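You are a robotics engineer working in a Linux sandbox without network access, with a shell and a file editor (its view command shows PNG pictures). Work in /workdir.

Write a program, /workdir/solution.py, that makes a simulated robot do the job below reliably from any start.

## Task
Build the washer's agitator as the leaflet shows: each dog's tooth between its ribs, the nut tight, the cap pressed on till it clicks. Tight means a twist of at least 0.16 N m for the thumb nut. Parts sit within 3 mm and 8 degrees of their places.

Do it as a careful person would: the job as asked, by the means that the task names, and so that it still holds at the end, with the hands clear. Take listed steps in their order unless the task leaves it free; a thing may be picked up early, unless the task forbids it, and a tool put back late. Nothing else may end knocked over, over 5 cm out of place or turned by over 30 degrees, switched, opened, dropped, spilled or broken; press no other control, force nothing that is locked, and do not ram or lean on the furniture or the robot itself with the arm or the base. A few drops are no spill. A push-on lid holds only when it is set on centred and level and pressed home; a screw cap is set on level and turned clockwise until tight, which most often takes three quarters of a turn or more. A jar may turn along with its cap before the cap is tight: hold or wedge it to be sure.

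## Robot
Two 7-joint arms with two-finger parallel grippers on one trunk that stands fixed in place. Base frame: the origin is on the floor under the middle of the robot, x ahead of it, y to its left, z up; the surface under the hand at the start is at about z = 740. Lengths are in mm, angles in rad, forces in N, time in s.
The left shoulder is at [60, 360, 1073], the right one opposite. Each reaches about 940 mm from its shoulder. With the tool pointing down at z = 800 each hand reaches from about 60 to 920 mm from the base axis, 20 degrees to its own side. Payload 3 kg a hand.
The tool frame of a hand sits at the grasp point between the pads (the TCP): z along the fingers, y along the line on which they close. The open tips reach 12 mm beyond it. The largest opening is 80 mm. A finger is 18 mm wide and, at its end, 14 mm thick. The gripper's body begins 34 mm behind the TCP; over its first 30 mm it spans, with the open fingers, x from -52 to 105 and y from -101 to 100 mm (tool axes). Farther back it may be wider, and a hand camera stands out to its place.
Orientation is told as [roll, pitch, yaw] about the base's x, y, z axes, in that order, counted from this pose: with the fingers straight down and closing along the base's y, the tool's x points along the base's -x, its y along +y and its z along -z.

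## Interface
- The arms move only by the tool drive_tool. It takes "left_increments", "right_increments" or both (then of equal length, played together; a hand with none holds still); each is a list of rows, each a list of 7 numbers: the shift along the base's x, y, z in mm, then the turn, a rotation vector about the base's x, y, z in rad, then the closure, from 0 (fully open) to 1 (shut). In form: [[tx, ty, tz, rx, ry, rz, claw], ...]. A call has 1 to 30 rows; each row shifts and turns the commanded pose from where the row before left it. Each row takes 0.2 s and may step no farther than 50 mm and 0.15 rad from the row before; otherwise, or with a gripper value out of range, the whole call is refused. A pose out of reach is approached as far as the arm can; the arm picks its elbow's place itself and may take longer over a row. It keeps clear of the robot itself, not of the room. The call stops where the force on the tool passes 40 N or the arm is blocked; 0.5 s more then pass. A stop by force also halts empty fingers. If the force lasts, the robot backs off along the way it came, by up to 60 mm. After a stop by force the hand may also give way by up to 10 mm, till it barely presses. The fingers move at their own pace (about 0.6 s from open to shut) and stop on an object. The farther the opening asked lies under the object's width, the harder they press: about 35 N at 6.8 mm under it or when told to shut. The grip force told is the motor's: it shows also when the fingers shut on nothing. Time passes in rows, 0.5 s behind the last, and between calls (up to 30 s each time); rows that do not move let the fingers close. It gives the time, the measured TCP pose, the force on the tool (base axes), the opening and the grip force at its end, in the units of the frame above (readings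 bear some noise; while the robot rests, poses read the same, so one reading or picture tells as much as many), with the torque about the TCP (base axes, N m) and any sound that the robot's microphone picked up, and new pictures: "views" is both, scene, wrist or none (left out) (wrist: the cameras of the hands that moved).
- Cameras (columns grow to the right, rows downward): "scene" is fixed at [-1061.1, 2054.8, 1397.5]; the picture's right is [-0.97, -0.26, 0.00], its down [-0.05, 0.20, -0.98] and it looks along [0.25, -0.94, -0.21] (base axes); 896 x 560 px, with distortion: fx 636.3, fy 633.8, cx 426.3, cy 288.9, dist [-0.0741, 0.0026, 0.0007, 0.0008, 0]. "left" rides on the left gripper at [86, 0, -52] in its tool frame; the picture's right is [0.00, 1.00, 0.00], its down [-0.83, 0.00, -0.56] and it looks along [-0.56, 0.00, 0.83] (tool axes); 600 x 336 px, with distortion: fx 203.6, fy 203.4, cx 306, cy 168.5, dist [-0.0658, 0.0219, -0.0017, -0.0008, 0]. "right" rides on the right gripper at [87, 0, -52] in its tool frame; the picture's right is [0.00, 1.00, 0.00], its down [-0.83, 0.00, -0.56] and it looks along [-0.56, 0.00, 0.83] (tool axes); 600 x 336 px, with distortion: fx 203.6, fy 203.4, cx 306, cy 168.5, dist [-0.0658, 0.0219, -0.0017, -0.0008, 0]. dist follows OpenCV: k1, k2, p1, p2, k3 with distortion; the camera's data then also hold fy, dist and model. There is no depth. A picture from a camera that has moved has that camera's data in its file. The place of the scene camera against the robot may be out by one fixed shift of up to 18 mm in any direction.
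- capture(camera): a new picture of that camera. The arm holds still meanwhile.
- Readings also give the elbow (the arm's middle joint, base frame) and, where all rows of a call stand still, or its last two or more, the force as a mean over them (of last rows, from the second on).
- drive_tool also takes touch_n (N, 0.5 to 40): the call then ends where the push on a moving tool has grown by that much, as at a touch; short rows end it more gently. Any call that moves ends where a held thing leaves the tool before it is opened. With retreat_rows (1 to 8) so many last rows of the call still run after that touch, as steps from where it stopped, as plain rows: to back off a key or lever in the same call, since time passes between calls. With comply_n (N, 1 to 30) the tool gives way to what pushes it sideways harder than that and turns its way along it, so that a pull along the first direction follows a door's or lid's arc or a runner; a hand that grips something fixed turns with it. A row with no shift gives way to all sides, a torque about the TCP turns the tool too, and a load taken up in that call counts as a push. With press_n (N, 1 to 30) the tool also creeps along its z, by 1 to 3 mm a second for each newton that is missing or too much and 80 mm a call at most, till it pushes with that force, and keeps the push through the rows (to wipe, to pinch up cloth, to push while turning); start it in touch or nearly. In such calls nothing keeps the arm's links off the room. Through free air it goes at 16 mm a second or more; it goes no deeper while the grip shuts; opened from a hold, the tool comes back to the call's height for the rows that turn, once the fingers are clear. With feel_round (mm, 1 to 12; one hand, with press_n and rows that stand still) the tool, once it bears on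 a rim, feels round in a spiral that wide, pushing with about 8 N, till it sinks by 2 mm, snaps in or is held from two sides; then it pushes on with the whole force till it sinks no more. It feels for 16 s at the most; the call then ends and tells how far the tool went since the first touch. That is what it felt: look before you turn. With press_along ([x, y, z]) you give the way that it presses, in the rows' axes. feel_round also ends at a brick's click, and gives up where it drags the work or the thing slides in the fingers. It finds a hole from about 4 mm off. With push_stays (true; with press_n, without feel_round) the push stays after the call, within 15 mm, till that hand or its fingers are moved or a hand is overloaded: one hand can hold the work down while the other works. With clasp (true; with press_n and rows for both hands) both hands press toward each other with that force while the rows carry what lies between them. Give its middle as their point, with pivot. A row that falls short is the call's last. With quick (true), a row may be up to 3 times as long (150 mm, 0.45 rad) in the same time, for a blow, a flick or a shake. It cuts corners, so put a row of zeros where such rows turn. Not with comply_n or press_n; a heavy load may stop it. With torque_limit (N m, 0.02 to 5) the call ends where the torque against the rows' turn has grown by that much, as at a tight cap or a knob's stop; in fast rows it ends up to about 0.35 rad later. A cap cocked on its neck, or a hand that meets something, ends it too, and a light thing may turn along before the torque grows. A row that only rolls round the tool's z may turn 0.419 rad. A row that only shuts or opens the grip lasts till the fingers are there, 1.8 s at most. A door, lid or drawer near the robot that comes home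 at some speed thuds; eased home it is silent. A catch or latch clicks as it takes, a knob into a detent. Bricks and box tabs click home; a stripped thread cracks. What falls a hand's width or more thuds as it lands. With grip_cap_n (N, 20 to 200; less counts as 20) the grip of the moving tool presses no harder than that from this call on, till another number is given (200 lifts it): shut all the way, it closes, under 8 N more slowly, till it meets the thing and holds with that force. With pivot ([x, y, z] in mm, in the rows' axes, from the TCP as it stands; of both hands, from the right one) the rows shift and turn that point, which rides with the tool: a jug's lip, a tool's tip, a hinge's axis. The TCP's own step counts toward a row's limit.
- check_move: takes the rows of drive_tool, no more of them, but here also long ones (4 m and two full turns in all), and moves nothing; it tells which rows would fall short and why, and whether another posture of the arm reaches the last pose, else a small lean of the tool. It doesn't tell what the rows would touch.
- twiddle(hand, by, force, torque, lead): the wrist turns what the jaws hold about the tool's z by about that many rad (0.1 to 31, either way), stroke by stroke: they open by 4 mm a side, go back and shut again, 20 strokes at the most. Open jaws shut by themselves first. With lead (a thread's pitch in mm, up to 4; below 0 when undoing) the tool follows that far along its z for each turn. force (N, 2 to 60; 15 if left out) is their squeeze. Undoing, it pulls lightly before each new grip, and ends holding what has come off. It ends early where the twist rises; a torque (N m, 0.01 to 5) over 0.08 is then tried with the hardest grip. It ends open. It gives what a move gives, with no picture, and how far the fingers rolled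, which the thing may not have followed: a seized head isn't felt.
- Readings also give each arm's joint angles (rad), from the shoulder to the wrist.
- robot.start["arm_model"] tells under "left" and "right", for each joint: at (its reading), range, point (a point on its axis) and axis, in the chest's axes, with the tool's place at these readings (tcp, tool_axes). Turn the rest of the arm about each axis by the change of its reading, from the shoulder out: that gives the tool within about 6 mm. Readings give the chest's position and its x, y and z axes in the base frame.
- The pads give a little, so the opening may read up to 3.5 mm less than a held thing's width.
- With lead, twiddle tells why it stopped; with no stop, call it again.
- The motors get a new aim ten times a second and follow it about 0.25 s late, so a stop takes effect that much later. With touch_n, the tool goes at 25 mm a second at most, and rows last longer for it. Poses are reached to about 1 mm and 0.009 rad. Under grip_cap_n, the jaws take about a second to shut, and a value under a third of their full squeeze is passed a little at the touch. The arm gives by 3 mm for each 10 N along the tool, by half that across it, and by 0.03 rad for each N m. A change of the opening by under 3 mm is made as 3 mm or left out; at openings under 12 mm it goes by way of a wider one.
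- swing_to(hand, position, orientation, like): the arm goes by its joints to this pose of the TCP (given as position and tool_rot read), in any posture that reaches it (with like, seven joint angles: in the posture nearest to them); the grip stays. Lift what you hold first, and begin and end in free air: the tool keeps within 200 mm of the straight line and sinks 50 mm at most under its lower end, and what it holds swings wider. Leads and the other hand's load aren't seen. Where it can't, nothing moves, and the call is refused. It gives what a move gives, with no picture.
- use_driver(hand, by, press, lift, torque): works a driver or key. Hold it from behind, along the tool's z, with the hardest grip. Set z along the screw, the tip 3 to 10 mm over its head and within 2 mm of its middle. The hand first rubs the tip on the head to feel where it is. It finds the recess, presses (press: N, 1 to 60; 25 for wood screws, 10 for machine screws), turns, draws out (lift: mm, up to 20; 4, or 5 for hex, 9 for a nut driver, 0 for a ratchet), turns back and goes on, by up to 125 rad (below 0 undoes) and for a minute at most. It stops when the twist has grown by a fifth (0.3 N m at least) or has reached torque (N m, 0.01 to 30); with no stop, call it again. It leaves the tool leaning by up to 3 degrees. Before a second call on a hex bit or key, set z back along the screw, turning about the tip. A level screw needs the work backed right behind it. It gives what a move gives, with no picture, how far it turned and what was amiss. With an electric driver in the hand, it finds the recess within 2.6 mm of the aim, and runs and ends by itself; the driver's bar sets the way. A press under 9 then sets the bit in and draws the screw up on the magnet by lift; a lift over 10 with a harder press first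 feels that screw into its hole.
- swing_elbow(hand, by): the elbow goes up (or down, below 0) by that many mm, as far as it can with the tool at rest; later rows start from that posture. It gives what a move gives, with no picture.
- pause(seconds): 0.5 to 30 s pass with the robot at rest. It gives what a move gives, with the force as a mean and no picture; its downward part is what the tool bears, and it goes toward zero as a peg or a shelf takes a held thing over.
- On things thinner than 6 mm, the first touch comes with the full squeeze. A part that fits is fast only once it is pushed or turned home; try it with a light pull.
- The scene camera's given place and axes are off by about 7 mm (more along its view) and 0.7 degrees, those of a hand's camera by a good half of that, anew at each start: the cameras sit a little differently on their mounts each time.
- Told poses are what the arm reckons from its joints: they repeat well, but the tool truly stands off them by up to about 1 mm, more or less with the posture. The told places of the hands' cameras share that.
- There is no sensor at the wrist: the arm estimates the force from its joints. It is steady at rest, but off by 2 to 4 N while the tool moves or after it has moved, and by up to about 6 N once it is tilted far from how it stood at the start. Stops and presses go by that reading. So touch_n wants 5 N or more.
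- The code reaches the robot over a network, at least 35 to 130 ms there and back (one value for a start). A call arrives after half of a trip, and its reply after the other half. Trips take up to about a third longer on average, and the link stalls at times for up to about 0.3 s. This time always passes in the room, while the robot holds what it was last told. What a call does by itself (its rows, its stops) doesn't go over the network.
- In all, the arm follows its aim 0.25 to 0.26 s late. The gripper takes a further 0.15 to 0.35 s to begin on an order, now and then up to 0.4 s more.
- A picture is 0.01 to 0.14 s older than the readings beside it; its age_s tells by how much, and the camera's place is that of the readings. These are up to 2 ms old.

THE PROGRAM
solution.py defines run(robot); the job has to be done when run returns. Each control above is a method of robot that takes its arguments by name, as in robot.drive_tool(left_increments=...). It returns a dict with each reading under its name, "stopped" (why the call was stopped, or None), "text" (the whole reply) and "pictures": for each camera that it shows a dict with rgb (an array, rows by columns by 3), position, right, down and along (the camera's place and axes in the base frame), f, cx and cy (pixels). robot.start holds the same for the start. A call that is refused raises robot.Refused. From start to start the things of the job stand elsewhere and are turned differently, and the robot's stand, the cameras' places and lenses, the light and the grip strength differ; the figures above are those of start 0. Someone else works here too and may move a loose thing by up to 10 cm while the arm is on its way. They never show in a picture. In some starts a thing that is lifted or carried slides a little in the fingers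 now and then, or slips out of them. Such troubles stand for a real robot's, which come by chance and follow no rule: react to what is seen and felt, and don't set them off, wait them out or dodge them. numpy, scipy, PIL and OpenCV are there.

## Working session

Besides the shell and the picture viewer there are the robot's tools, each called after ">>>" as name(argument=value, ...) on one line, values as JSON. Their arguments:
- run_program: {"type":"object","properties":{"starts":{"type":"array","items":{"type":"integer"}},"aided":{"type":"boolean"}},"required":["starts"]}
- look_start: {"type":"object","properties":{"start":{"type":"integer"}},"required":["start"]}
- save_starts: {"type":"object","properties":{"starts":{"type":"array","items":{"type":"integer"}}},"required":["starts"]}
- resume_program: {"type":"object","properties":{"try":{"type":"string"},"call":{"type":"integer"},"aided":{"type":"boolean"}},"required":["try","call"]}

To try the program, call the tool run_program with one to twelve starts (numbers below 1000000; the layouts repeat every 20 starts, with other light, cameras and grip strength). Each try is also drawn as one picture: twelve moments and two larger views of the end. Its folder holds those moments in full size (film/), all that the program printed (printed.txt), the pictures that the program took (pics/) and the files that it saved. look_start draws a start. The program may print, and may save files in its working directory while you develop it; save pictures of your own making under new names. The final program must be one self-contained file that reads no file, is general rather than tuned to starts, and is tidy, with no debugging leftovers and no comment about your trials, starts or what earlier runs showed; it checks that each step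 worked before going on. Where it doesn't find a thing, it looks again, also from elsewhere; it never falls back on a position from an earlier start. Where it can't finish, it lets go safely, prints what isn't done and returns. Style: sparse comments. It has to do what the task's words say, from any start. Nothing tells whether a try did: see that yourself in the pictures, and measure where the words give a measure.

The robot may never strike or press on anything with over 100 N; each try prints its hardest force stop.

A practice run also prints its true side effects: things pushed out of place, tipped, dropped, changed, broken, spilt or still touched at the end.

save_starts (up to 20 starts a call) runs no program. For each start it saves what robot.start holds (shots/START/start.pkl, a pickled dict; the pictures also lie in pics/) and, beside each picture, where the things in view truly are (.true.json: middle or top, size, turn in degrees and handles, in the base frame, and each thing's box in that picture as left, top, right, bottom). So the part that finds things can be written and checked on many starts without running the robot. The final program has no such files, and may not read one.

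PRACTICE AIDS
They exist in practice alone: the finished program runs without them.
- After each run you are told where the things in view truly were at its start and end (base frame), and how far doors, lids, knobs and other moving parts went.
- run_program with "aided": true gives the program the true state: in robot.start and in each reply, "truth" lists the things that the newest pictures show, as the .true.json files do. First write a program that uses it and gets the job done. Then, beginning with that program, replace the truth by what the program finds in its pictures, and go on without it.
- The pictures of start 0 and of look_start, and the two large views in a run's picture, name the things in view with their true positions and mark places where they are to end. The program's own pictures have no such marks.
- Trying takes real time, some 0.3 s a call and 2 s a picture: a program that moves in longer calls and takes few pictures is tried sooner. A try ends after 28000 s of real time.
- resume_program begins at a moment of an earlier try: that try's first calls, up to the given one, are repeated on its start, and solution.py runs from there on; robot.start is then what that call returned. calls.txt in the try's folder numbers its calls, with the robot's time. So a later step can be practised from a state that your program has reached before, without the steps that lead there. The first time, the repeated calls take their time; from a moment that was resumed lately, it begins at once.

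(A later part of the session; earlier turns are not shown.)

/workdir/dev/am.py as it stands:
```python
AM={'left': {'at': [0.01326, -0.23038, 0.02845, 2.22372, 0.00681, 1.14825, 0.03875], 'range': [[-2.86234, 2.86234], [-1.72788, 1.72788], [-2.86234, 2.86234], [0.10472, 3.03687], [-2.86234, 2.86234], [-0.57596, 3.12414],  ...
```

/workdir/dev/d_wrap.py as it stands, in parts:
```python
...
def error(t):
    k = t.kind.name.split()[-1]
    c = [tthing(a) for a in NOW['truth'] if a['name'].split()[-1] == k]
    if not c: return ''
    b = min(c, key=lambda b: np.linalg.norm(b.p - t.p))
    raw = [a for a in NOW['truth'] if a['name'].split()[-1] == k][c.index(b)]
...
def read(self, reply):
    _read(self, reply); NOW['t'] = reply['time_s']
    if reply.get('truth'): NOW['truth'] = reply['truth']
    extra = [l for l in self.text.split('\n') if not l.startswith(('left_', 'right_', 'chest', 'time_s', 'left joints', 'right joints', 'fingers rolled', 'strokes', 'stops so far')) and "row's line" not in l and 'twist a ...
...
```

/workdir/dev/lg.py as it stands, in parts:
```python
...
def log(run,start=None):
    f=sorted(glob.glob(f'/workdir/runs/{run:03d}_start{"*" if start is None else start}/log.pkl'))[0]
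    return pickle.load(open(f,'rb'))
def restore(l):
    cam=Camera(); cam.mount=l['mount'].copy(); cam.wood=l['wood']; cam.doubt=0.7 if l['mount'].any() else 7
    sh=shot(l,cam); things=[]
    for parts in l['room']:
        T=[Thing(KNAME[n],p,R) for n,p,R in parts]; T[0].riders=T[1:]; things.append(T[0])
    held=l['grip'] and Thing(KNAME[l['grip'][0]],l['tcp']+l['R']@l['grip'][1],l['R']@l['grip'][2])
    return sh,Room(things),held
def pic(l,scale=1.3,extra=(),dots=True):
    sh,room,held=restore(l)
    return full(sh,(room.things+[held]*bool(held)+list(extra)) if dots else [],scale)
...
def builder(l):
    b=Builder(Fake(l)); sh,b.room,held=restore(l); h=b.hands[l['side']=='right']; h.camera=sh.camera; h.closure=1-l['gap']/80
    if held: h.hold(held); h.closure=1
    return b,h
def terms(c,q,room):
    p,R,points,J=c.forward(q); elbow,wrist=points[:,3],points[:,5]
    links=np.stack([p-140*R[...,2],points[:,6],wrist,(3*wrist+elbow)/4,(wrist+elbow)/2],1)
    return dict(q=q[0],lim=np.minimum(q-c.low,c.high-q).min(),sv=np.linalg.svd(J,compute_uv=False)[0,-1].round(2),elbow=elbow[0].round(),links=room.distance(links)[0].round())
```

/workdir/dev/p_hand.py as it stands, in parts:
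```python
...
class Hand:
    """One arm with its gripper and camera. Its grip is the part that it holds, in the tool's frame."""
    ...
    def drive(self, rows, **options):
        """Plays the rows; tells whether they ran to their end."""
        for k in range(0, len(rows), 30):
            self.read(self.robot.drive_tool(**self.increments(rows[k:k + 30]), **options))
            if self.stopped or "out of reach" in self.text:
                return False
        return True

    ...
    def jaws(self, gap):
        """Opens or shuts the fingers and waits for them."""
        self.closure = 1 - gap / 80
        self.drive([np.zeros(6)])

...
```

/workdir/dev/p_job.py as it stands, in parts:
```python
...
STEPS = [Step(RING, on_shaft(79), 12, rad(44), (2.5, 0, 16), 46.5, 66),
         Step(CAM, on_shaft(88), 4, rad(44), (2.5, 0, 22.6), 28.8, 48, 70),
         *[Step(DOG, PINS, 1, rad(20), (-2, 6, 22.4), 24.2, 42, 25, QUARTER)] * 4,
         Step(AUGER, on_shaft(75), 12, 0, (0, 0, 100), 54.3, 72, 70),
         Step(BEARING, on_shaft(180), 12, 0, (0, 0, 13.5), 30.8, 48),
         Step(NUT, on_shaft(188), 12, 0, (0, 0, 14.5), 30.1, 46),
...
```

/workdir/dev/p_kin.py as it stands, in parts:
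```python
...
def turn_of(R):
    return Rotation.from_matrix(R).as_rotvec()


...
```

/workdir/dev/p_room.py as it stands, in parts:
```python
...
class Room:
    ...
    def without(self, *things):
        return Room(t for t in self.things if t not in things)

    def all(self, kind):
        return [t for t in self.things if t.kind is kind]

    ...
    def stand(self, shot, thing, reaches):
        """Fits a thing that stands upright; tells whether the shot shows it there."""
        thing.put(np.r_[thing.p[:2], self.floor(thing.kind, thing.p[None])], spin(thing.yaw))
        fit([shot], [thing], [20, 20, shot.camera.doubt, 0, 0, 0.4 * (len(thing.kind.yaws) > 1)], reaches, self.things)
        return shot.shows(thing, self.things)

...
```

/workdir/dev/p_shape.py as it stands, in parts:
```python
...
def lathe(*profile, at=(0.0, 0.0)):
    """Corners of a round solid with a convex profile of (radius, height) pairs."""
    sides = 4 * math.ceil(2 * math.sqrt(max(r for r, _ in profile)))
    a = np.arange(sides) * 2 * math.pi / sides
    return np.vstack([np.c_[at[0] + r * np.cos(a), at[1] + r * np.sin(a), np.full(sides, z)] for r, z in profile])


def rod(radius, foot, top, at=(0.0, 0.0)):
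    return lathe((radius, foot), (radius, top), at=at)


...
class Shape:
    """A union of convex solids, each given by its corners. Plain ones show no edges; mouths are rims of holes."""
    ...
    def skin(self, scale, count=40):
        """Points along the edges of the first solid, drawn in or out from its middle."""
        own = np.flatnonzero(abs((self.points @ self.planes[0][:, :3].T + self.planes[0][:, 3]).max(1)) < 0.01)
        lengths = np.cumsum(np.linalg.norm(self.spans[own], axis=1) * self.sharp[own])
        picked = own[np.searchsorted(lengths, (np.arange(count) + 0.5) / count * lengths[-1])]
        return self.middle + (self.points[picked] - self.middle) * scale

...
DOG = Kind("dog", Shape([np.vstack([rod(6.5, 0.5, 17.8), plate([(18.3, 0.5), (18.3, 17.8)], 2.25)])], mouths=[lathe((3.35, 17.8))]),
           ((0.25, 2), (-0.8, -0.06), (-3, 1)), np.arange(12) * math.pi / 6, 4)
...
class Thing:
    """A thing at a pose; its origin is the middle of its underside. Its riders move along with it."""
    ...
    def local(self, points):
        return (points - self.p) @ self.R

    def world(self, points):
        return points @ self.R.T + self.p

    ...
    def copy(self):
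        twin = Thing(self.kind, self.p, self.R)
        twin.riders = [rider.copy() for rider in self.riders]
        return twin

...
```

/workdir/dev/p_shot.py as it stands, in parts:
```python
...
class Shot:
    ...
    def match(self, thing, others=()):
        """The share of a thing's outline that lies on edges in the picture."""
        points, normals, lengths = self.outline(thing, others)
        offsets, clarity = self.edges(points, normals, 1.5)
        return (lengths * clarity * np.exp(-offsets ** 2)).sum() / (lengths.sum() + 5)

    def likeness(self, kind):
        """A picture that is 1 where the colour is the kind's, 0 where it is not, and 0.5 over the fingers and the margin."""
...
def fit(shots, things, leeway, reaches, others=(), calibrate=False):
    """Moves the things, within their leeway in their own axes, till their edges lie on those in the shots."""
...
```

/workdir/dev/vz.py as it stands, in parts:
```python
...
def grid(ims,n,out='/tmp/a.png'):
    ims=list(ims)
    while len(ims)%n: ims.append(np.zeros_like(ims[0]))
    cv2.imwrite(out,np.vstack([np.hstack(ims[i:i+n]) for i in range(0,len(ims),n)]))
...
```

View /tmp/a.png

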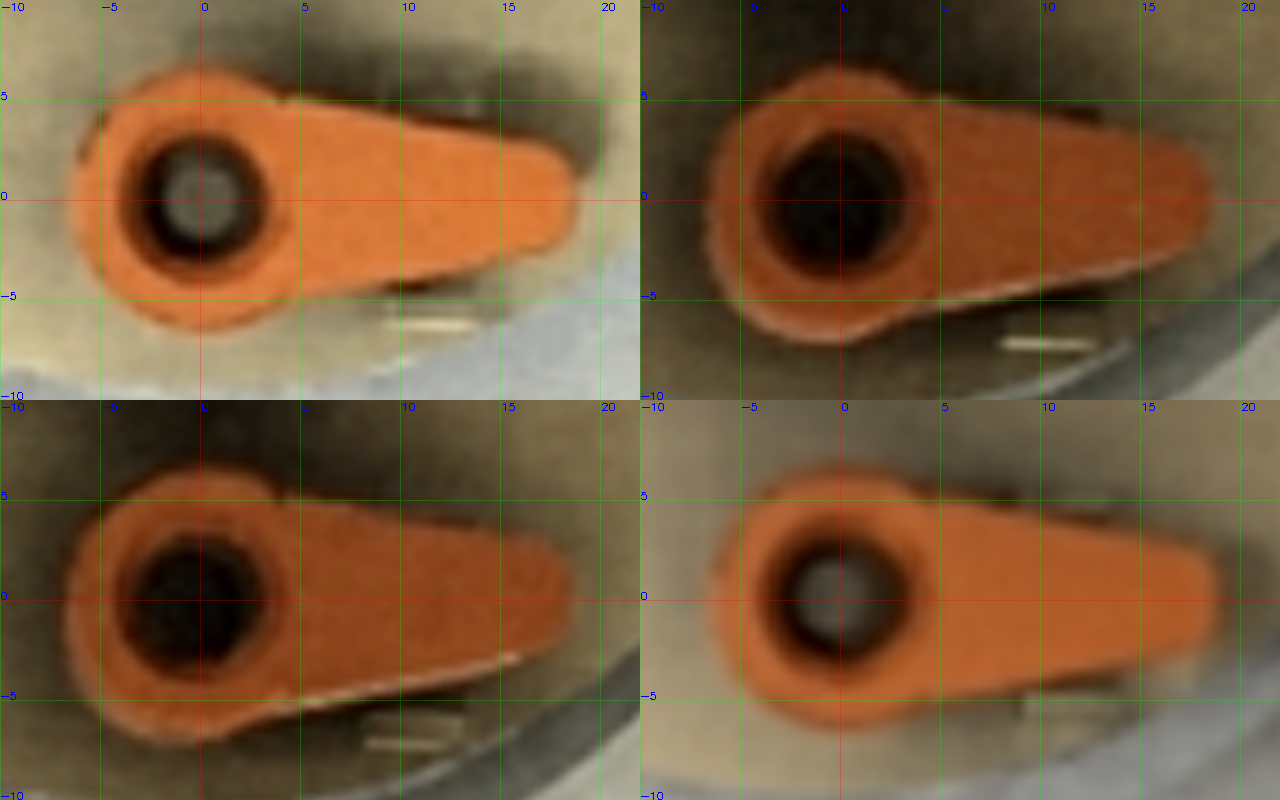

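```bash
cd /workdir/dev; export OMP_NUM_THREADS=1 OPENBLAS_NUM_THREADS=1; cat > t9.py <<'E'
from lg import *
def mk(w0=5.9,w1=2.8,zb=0.3,zt=17.8,r=6.5,ch=0.6,m=3.4,mz=17.3,dz=0.):
    tooth=np.array([(x,y*s,z) for x,y in ((-2,w0+0.18*2-0.6),(0,w0),(17,w1),(18.5,1.3)) for s in(-1,1) for z in(zb,zt)],float)
    return Shape([tooth,lathe((r-ch,zb-dz),(r,zb-dz+ch),(r,zt+dz-ch),(r-ch,zt+dz))if ch else rod(r,zb-dz,zt+dz)],mouths=[lathe((m,mz))] if m else [])
cases=[]
for run,s in [(21,0),(21,2)]+[(22,s) for s in(1,2,4,5,6,7,8)]:
    L=log(run,s)
    for i,l in enumerate(L):
        if l['grip'] and l['grip'][0]=='dog' and not 860<l['tcp'][2]<900 and not 850<l['tcp'][2]<870:
            t=min([t for t in l['truth'] if t['name'].endswith('dog')],key=lambda t:np.linalg.norm(t['centre']-l['tcp']))
            if i>0 and L[i-1]['grip'] and L[i-1]['tcp'][2]>800: continue
            cases.append((run,s,i,l,t))
def test(shape,verbose=False):
    DOG.shape=shape; out=[]
    for run,s,i,l,t in cases:
        sh,_,_=restore(l); g=STEPS[2].grip; d=Thing(DOG,l['tcp']+l['R']@g.p,l['R']@g.R); ref=d.copy()
        fit([sh],[d],[6,6,6,0.15,0.005,0.05],(8,5,3,2,1.5,1.5))
        a=np.degrees(turn_of(ref.R.T@d.R))
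        out.append([t['tilt'],a[0],a[2],*ref.local(d.p),sh.match(d),l['tcp'][2]>800])
        if verbose: print(run,s,i,np.round(out[-1],1))
    out=np.array(out); o=out[out[:,0]==0]
    return 'n%d mean %s sd %s tilted %s'%(len(o),o[:,1:7].mean(0).round(2),o[:,1:7].std(0).round(2),out[out[:,0]>0][:,:2].round(1).tolist())
if __name__=='__main__':
    print('old',test(DOG.shape))
    for k in [{},dict(ch=0),dict(m=0),dict(m=0,ch=0),dict(m=4.2,mz=17.8),dict(zb=0,zt=18),dict(zb=0,zt=18,m=0),dict(zb=.5,zt=17.5,dz=.5)]: print(k,test(mk(**k)))
E
python t9.py
```

```text
old n55 mean [ 0.38  0.32  0.23 -0.25  0.4   0.8 ] sd [1.71 0.7  0.48 0.94 1.49 0.03] tilted [[5.0, 4.1], [5.0, 8.5], [2.0, 4.9], [3.0, -0.4], [4.0, 5.6], [3.0, 3.9]]
{} n55 mean [-0.8   1.   -0.    1.12  2.91  0.77] sd [1.39 0.68 0.57 0.94 1.62 0.04] tilted [[5.0, 4.1], [5.0, 6.3], [2.0, 2.0], [3.0, -2.6], [4.0, 4.8], [3.0, 2.5]]
{'ch': 0} n55 mean [-0.09  0.73  0.35  0.16  1.3   0.73] sd [1.93 0.5  0.51 1.   1.75 0.03] tilted [[5.0, 4.3], [5.0, 6.9], [2.0, 2.3], [3.0, -1.2], [4.0, 5.7], [3.0, 2.8]]
{'m': 0} n55 mean [-0.8   1.   -0.    1.12  2.91  0.77] sd [1.39 0.68 0.57 0.94 1.62 0.04] tilted [[5.0, 4.1], [5.0, 6.3], [2.0, 2.0], [3.0, -2.6], [4.0, 4.8], [3.0, 2.5]]
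{'m': 0, 'ch': 0} n55 mean [-0.09  0.73  0.35  0.16  1.3   0.73] sd [1.93 0.5  0.51 1.   1.75 0.03] tilted [[5.0, 4.3], [5.0, 6.9], [2.0, 2.3], [3.0, -1.2], [4.0, 5.7], [3.0, 2.8]]
{'m': 4.2, 'mz': 17.8} n55 mean [-0.41  1.55  0.1   0.99  2.78  0.74] sd [1.21 0.84 0.64 0.87 1.43 0.05] tilted [[5.0, 4.2], [5.0, 5.8], [2.0, 2.0], [3.0, -2.7], [4.0, 5.0], [3.0, 2.6]]
{'zb': 0, 'zt': 18} n55 mean [-1.55  0.95 -0.02  0.59  2.31  0.78] sd [1.4  0.61 0.55 1.   1.67 0.03] tilted [[5.0, 3.4], [5.0, 5.0], [2.0, 1.4], [3.0, -3.2], [4.0, 4.1], [3.0, 1.8]]
{'zb': 0, 'zt': 18, 'm': 0} n55 mean [-1.55  0.95 -0.02  0.59  2.31  0.78] sd [1.4  0.61 0.55 1.   1.67 0.03] tilted [[5.0, 3.4], [5.0, 5.0], [2.0, 1.4], [3.0, -3.2], [4.0, 4.1], [3.0, 1.8]]
{'zb': 0.5, 'zt': 17.5, 'dz': 0.5} n55 mean [0.47 0.79 0.38 0.92 2.38 0.85] sd [1.44 0.46 0.53 0.93 1.51 0.03] tilted [[5.0, 5.2], [5.0, 7.6], [2.0, 3.1], [3.0, -1.0], [4.0, 6.7], [3.0, 4.0]]
```

```bash
cd /workdir/dev; awk '$2>192 && $2<206' ../runs/022_start4/calls.txt; awk '$2>208 && $2<221' ../runs/022_start1/calls.txt; cat > x_head.py <<'E'

from_am = None
def H(robot, side='left'):
    robot.start.setdefault('arm_model', AM)
    h = Hand(robot, side); h.closure = 1.0 if robot.start[side + '_grip_force'] > 5 else 1 - h.gap / 80
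    return h
def P(h, t=''):
    print(t, h.p, np.degrees(h.station[3:]).round(1), h.gap, h.force, (h.stopped or '')[:150], [l[:200] for l in h.text.split('\n') if not l.startswith(('left_', 'right_', 'chest', 'left joints', 'right joints', 'stopped'))])
def T(robot, name, near):
    r = robot.capture(camera='left')
    print('   truth', [(t['centre'], t['tilt'], t['yaw'], t['foot_top_z']) for t in r['truth'] if t['name'].endswith(name) and np.linalg.norm(t['centre'][:2] - near[:2]) < 25])
np.set_printoptions(precision=1, suppress=True, linewidth=200)
E
cat > x1.py <<'E'
def run(robot):
    h = H(robot); P(h, 'start')
    for n in (6, 10, 15):
        h.drive([np.zeros(6)] * 8, press_n=n, press_along=[0, 0, -1]); P(h, 'press %d' % n)
    T(robot, 'dog', h.p)
    h.jaws(32); h.drive([np.zeros(6)] * 3); T(robot, 'dog', h.p)
E
cat > mx.sh <<'E'
#!/bin/sh
cd /workdir/dev; cat p_kin.py p_shape.py p_shot.py p_room.py p_hand.py p_job.py am.py x_head.py "$@" > ../solution.py
E
chmod +x mx.sh; echo >> am.py; ./mx.sh x1.py
```

```text
115 192.6 s drive_tool
116 193.6 s drive_tool
117 194.4 s drive_tool
118 195.5 s drive_tool
119 196.5 s drive_tool
120 197.5 s drive_tool
121 198.5 s drive_tool
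122 200.5 s drive_tool
123 201.9 s drive_tool
124 204.2 s drive_tool
125 204.3 s check_move
126 205.5 s drive_tool
138 209.6 s drive_tool
139 210.5 s drive_tool
140 211.5 s drive_tool
141 212.4 s drive_tool
142 213.4 s drive_tool
143 214.5 s drive_tool
144 216.4 s drive_tool
145 217.8 s drive_tool
146 219.9 s drive_tool
147 220.0 s check_move
```

>>> resume_program(try="022_start4", call=122, aided=true)

```text
start 4: the program ran to its end; ended at 211 s after 7 calls; force stops 0; side effects: none; picture: runs/023_start4/film.png
truly, at the start (base frame, mm): agitator base middle [585.0, -55.0, 841.0], turned -3.0 degrees; thrust ring middle [635.0, 156.0, 748.0], turned -89.0 degrees; ratchet cam middle [624.0, 261.0, 753.0], turned -89.0 degrees; ratchet dog middle [460.0, 246.0, 753.0], turned -79.0 degrees; ratchet dog middle [461.0, 168.0, 753.0], turned -104.0 degrees; ratchet dog middle [530.0, 244.0, 753.0], turned -97.0 degrees; ratchet dog middle [531.0, 172.0, 753.0], turned -69.0 degrees; spiral auger middle [619.0, -314.0, 796.0], turned -83.0 degrees; bronze bearing middle [475.0, -257.0, 748.0], turned -83.0 degrees; thumb nut middle [459.0, -327.0, 751.0], turned -83.0 degrees; agitator cap middle [499.0, -398.0, 767.0], turned -83.0 degrees; blue ratchet tray middle [550.0, 215.0, 746.0], turned -89.0 degrees; blue auger tray middle [559.0, -322.0, 746.0], turned -83.0 degrees
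truly, at the end (base frame, mm): agitator base middle [585.0, -55.0, 841.0], turned -3.0 degrees; ratchet cam middle [585.0, -54.0, 837.0], turned 178.0 degrees; ratchet dog middle [460.0, 246.0, 753.0], turned -79.0 degrees; ratchet dog middle [461.0, 168.0, 753.0], turned -104.0 degrees; ratchet dog middle [530.0, 244.0, 753.0], turned -97.0 degrees; ratchet dog middle [567.0, -79.0, 843.0], turned -137.0 degrees; spiral auger middle [619.0, -314.0, 796.0], turned -83.0 degrees; bronze bearing middle [475.0, -257.0, 748.0], turned -83.0 degrees; thumb nut middle [459.0, -327.0, 751.0], turned -83.0 degrees; agitator cap middle [499.0, -398.0, 767.0], turned -83.0 degrees; blue auger tray middle [559.0, -322.0, 746.0], turned -83.0 degrees; agitator leaflet middle [859.0, -76.0, 873.0], turned -88.0 degrees; blue ratchet tray middle [550.0, 215.0, 746.0], turned -89.0 degrees
start [569.1 -77.2 866.1] [-138.4   17.4] 24.1 [-1.   0.6  0.1] stopped in row 7 (left hand): the force on the tool changed by as much as was asked; the commanded pose now lies on the row's line, as far along as th ['time_s: 200.5']
press 6 [568.4 -78.3 864.8] [-138.4   17.3] 24.1 [-3.8 -0.2  5.2]  ['time_s: 202.7']
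press 10 [568.5 -78.  855.9] [-138.3   17.6] 24.1 [-6.9  2.3 10.2]  ['time_s: 204.9']
press 15 [568.5 -78.4 855.6] [-138.3   17.6] 24.1 [-8.3  2.3 15.7]  ['time_s: 207.1']
   truth [([567.0, -79.0, 843.0], 3, -137.0, [833.0, 852.0])]
   truth [([567.0, -79.0, 843.0], 0, -137.0, [834.0, 852.0])]
```

>>> resume_program(try="022_start1", call=144, aided=true)

```text
start 1: the program ran to its end; ended at 226 s after 7 calls; force stops 0; side effects: none; picture: runs/024_start1/film.png
truly, at the start (base frame, mm): agitator base middle [524.0, -48.0, 841.0], turned 71.0 degrees; thrust ring middle [605.0, 204.0, 748.0], turned -81.0 degrees; ratchet cam middle [579.0, 306.0, 753.0], turned -81.0 degrees; ratchet dog middle [419.0, 267.0, 753.0], turned -71.0 degrees; ratchet dog middle [431.0, 190.0, 753.0], turned -96.0 degrees; ratchet dog middle [489.0, 276.0, 753.0], turned -89.0 degrees; ratchet dog middle [499.0, 204.0, 753.0], turned -61.0 degrees; spiral auger middle [576.0, -386.0, 796.0], turned -90.0 degrees; bronze bearing middle [441.0, -310.0, 748.0], turned -90.0 degrees; thumb nut middle [416.0, -377.0, 751.0], turned -90.0 degrees; agitator cap middle [445.0, -453.0, 767.0], turned -90.0 degrees; blue auger tray middle [516.0, -385.0, 746.0], turned -90.0 degrees; blue ratchet tray middle [512.0, 250.0, 746.0], turned -81.0 degrees; agitator leaflet middle [819.0, -43.0, 873.0], turned -96.0 degrees
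truly, at the end (base frame, mm): agitator base middle [524.0, -48.0, 841.0], turned 71.0 degrees; ratchet cam middle [524.0, -48.0, 837.0], turned -107.0 degrees; ratchet dog middle [419.0, 267.0, 753.0], turned -71.0 degrees; ratchet dog middle [500.0, -68.0, 843.0], turned -154.0 degrees; ratchet dog middle [489.0, 276.0, 753.0], turned -89.0 degrees; ratchet dog middle [548.0, -29.0, 843.0], turned 30.0 degrees; spiral auger middle [576.0, -386.0, 796.0], turned -90.0 degrees; bronze bearing middle [441.0, -310.0, 748.0], turned -90.0 degrees; thumb nut middle [416.0, -377.0, 751.0], turned -90.0 degrees; agitator cap middle [445.0, -453.0, 767.0], turned -90.0 degrees; agitator leaflet middle [819.0, -43.0, 873.0], turned -96.0 degrees; blue ratchet tray middle [512.0, 250.0, 746.0], turned -81.0 degrees; blue auger tray middle [516.0, -385.0, 746.0], turned -90.0 degrees
start [504.2 -65.6 867.4] [-155.2   16.8] 24.1 [ 2.4 -1.3 -0.6] stopped in row 7 (left hand): the force on the tool changed by as much as was asked; the commanded pose now lies on the row's line, as far along as th ['time_s: 216.4']
press 6 [503.1 -66.2 865.5] [-155.2   16.6] 24.1 [-0.4 -0.5  5.5]  ['time_s: 218.5']
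press 10 [502.9 -65.5 856.5] [-155.3   16.9] 24.1 [-0.6  0.3  6.4]  ['time_s: 220.7']
press 15 [502.8 -66.7 855.4] [-155.3   16.9] 24.1 [-2.4  0.4 14.2]  ['time_s: 222.8']
   truth [([501.0, -68.0, 843.0], 5, -153.0, [833.0, 852.0])]
   truth [([500.0, -68.0, 843.0], 0, -154.0, [834.0, 852.0])]
```

```bash
cd /workdir/dev; export OMP_NUM_THREADS=1 OPENBLAS_NUM_THREADS=1; tail -9 ../runs/022_start5/notes.txt | cut -c1-150; grep -c swing ../runs/022_*/notes.txt; grep -h "swing.*held\|pick only\|^[0-9]* #[0-9-]* view" ../runs/022_*/notes.txt | cut -c1-80; python - <<'E'
from lg import *
L=log(22,5); b,h=builder(L[-1]); print(terms(h.chain,h.joints[None],b.room), h.station)
L=log(22,7); M=log(22,6)
ims=[pic(L[29]),pic(L[37]),pic(M[36]),pic(L[0],dots=False)]
grid(ims,2)
for l in (L[29],L[37],M[36]):
    sh,room,_=restore(l)
    for d in room.all(DOG):
        t=d.copy(); print(d.p,error(d,l['truth']),room.without(d).stand(sh,t,(5,3,2,1.5,1.5)),round(sh.match(t),2),error(t,l['truth']),sh.read(sh.likeness(DOG),t.world(t.shape.skin(.8))).mean())
    print()
E
```

```text
271 #48 after l[515.5  -3.2 983.5] az29 g32.4 True 0.52
279 #48 swing left 
279 #48 pick only the left arm finds no way
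286 #50 pregrasp l[429.3 244.2 788.2] az-97 g42.4 dog err[ 0.1 -0.5  0.  -1.1]
289 #51 gripped l[429.6 244.1 766.2] az-97 g24.3 dog err[ 0.5 -0.8 -0.3 -1.3] 0.81 -0.29
289 #51 UPSET the left arm finds no way
289 #51 UPSET the left arm finds no way
289 #51 UPSET the left arm finds no way
289 #51 UPSET the left arm finds no way
../runs/022_start1/notes.txt:0
../runs/022_start2/notes.txt:2
../runs/022_start3/notes.txt:1
../runs/022_start4/notes.txt:1
../runs/022_start5/notes.txt:1
../runs/022_start6/notes.txt:1
../runs/022_start7/notes.txt:0
../runs/022_start8/notes.txt:1
279 #48 pick only the left arm finds no way
{'q': array([-0.543,  0.511,  0.817,  2.543, -1.269,  0.752, -0.302]), 'lim': np.float64(0.4938699999999998), 'sv': np.float64(0.37), 'elbow': array([ 266.,  414., 1321.]), 'links': array([145., 104., 160., 239., 328.])} [429.6   244.1   766.2    -1.695   0.347]
[426.184 351.141 744.   ] [ 70.176  -8.545   0.    -18.12 ] False 0.09 [ 68.775  -9.012  -0.019 -14.873] 0.0
[356.069 359.158 744.052] [ 0.061 -0.528  0.052 -0.803] True 0.86 [-0.01  -1.044  0.373  0.343] 1.0
[417.745 276.036 743.988] [ 0.591 -0.615 -0.012 -0.432] True 0.79 [ 0.672 -1.082  0.595 -1.369] 1.0
[348.276 284.827 743.999] [ 0.839 -0.421 -0.001 -3.495] True 0.84 [ 0.703 -1.065  0.017 -7.489] 0.775

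[498.083 260.508 744.013] [ 15.429 -14.216   0.013 150.328] None 0.38 [ 13.5   -11.519  -0.006 147.749] 0.7
[348.185 283.609 744.301] [ 0.748 -1.638  0.301 -1.385] True 0.84 [-0.096 -0.412  0.007 -0.144] 1.0
[484.288 273.488 743.962] [ 1.634 -1.236 -0.038 -1.819] True 0.81 [ 0.606 -0.481 -0.001  0.862] 0.95

[447.536 319.548 744.   ] [-70.826  -0.4     0.    -34.861] False 0.01 [-70.147   0.242  -0.003 -46.777] 0.0
[518.294 394.591 743.968] [ 0.235 -0.244 -0.032 -0.682] True 0.88 [ 0.303 -0.352 -0.047  0.305] 1.0
[517.905 319.243 743.933] [-0.457 -0.705 -0.067 -0.596] True 0.89 [-0.186 -0.908  0.052 -1.141] 1.0
```

View /tmp/a.png

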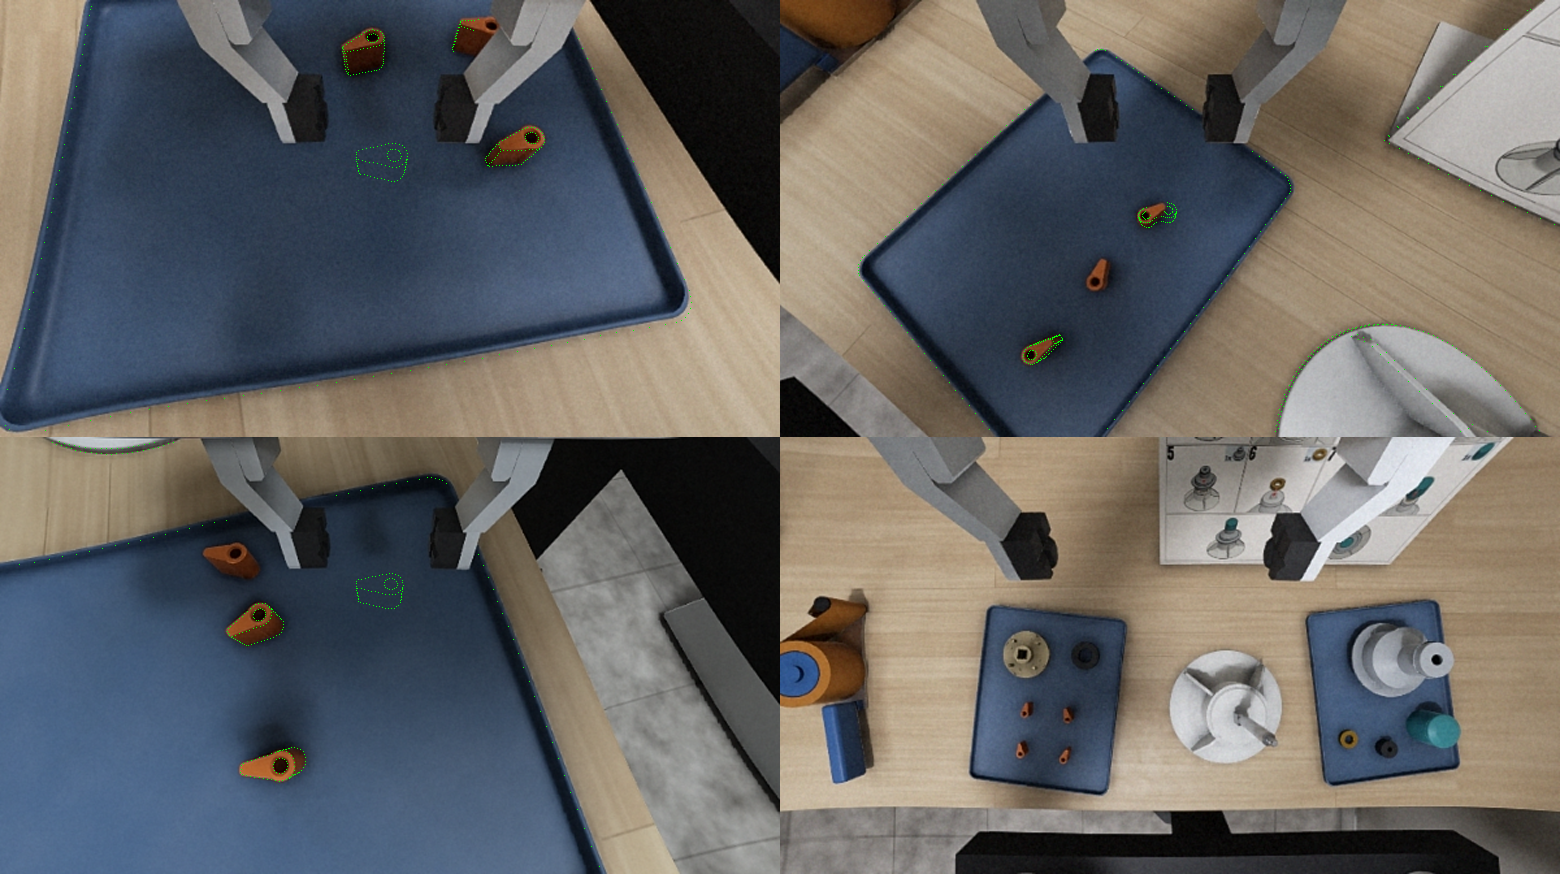

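```bash
cd /workdir/dev; ls -la; wc -l p_*.py; cat mk.sh; cat d_wrap.py
```

```text
total 264
drwxr-xr-x 4 agent agent  4096 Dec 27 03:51 .
drwxr-xr-x 7 agent agent  4096 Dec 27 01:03 ..
-rw-r--r-- 1 agent agent 55682 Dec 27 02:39 W.pkl
-rw-r--r-- 1 agent agent  1546 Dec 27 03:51 am.py
-rw-r--r-- 1 agent agent  4649 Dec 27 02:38 ba.py
drwxr-xr-x 2 agent agent  4096 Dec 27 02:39 ba_old
-rw-r--r-- 1 agent agent  3356 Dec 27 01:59 d_collect.py
-rw-r--r-- 1 agent agent  3188 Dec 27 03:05 d_wrap.py
-rw-r--r-- 1 agent agent  2532 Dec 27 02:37 dims.py
-rw-r--r-- 1 agent agent   379 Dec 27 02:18 ds.py
-rw-r--r-- 1 agent agent  3504 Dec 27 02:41 dv.py
-rw-r--r-- 1 agent agent  4816 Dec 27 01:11 fit.py
-rw-r--r-- 1 agent agent  1832 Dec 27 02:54 lg.py
-rw-r--r-- 1 agent agent  2552 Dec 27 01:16 lib1.py
-rw-r--r-- 1 agent agent  1043 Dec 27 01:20 lib2.py
-rwxr-xr-x 1 agent agent   199 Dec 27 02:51 mk.sh
-rwxr-xr-x 1 agent agent   128 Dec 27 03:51 mx.sh
drwxr-xr-x 2 agent agent  4096 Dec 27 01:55 old
-rw-r--r-- 1 agent agent   938 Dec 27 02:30 p_dims.py
-rw-r--r-- 1 agent agent  8958 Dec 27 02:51 p_hand.py
-rw-r--r-- 1 agent agent 14476 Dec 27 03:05 p_job.py
-rw-r--r-- 1 agent agent  5618 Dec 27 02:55 p_kin.py
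-rw-r--r-- 1 agent agent  5535 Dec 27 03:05 p_room.py
-rw-r--r-- 1 agent agent  8274 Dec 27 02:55 p_shape.py
-rw-r--r-- 1 agent agent  9158 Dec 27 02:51 p_shot.py
-rw-r--r-- 1 agent agent  1097 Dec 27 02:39 par.json
-rw-r--r-- 1 agent agent   484 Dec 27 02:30 t1.py
-rw-r--r-- 1 agent agent   663 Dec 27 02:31 t2.py
-rw-r--r-- 1 agent agent   402 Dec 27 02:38 t3.py
-rw-r--r-- 1 agent agent   318 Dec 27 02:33 t4.py
-rw-r--r-- 1 agent agent  1622 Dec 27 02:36 t5.py
-rw-r--r-- 1 agent agent   501 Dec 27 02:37 t6.py
-rw-r--r-- 1 agent agent   929 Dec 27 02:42 t7.py
-rw-r--r-- 1 agent agent  2203 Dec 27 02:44 t8.py
-rw-r--r-- 1 agent agent  1662 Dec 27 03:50 t9.py
-rw-r--r-- 1 agent agent  1031 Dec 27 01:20 t_kin.py
-rw-r--r-- 1 agent agent  2297 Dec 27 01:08 vz.py
-rw-r--r-- 1 agent agent   256 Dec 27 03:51 x1.py
-rw-r--r-- 1 agent agent   470 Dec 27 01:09 x_cam.pkl
-rw-r--r-- 1 agent agent   749 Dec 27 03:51 x_head.py
   13 p_dims.py
  173 p_hand.py
  299 p_job.py
  132 p_kin.py
  102 p_room.py
  160 p_shape.py
  166 p_shot.py
 1045 total
#!/bin/sh
cd /workdir/dev; cat p_kin.py p_shape.py p_shot.py p_room.py p_hand.py p_job.py "$@" > ../solution.py; python -c "import ast;ast.parse(open('../solution.py').read())"; wc -l ../solution.py


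# ---- development wrapper
import pickle, time, traceback
np.set_printoptions(precision=1, suppress=True, linewidth=200)
NOTES = open('notes.txt', 'w')
LOG, NOW = [], {'truth': [], 't': 0, 'calls': 0}
_read, _look, _swing, _run = Hand.read, Hand.look, Hand.swing, run
KN = {k.name.split()[-1]: k for k in KINDS}
PERIOD = dict(base=QUARTER, cam=QUARTER, tray=math.pi, dog=2 * math.pi, leaflet=2 * math.pi)
def tthing(t):
    k = t['name'].split()[-1]; yaw = rad(t['yaw']); p = np.array(t['centre'][:2] + [t['foot_top_z'][0]], float)
    if k == 'dog': yaw += QUARTER; p -= 6 * heading(yaw)
    if k == 'tray': yaw += QUARTER
    if k == 'leaflet': yaw += QUARTER; p -= 95 * heading(yaw)
    return Thing(KN[k], p, spin(yaw))
def error(t):
    k = t.kind.name.split()[-1]
    c = [tthing(a) for a in NOW['truth'] if a['name'].split()[-1] == k]
    if not c: return ''
    b = min(c, key=lambda b: np.linalg.norm(b.p - t.p))
    raw = [a for a in NOW['truth'] if a['name'].split()[-1] == k][c.index(b)]
    return ('TILT%d ' % raw['tilt'] if raw['tilt'] else '') + 'err' + str(np.r_[t.p - b.p, np.degrees(wrap(t.yaw - b.yaw, PERIOD[k])) if k in PERIOD else 0])
def read(self, reply):
    _read(self, reply); NOW['t'] = reply['time_s']
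    if reply.get('truth'): NOW['truth'] = reply['truth']
    extra = [l for l in self.text.split('\n') if not l.startswith(('left_', 'right_', 'chest', 'time_s', 'left joints', 'right joints', 'fingers rolled', 'strokes', 'stops so far')) and "row's line" not in l and 'twist at the wrist' not in l and l]
    if extra and len(self.text) < 3000 and reply is not self.robot.start: note('TEXT', [l[:200] for l in extra][:3])
def look(self):
    shot = _look(self)
    LOG.append(dict(self.pictures[self.side], side=self.side, tcp=self.p, R=self.R, gap=self.gap, truth=NOW['truth'], q=self.joints, t=NOW['t'],
                    mount=self.camera.mount.copy(), wood=self.camera.wood, grip=self.grip and (self.grip.kind.name, self.grip.p, self.grip.R),
                    room=[[(p.kind.name, p.p, p.R) for p in t.parts] for t in NOW['b'].room.things]))
    return shot
def swing(self, *a):
    _swing(self, *a); note('swing', self.side, 'held' if self.grip else '')
_init = Builder.__init__
def init(self, robot):
    NOW['b'] = self; _init(self, robot)
Hand.read, Hand.look, Hand.swing, Builder.__init__ = read, look, swing, init
def show(a):
    if isinstance(a, Hand): return '%s%s az%.0f g%.1f' % (a.side[0], a.p, math.degrees(a.station[3]), a.gap)
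    if isinstance(a, Thing): return '%s %s' % (a.kind.name.split()[-1], error(a))
    if isinstance(a, Builder): return ' '.join('%s%s' % (t.kind.name.split()[-1][:4], t.p[:2].round()) for t in a.room.things)
    if isinstance(a, float): return '%.2f' % a
    return str(a)
def note(*a):
    print('%.0f #%d' % (NOW['t'], len(LOG) - 1), *map(show, a), file=NOTES, flush=True)
    if a[0] in ('UPSET', 'LOST'): print('%.0f #%d' % (NOW['t'], len(LOG) - 1), *[show(b)[:100] for b in a])
def run(robot):
    t = time.process_time()
    try: _run(robot)
    except Exception: print(traceback.format_exc()[-400:])
    print('cpu %.0f' % (time.process_time() - t))
    pickle.dump(LOG, open('log.pkl', 'wb'))
```

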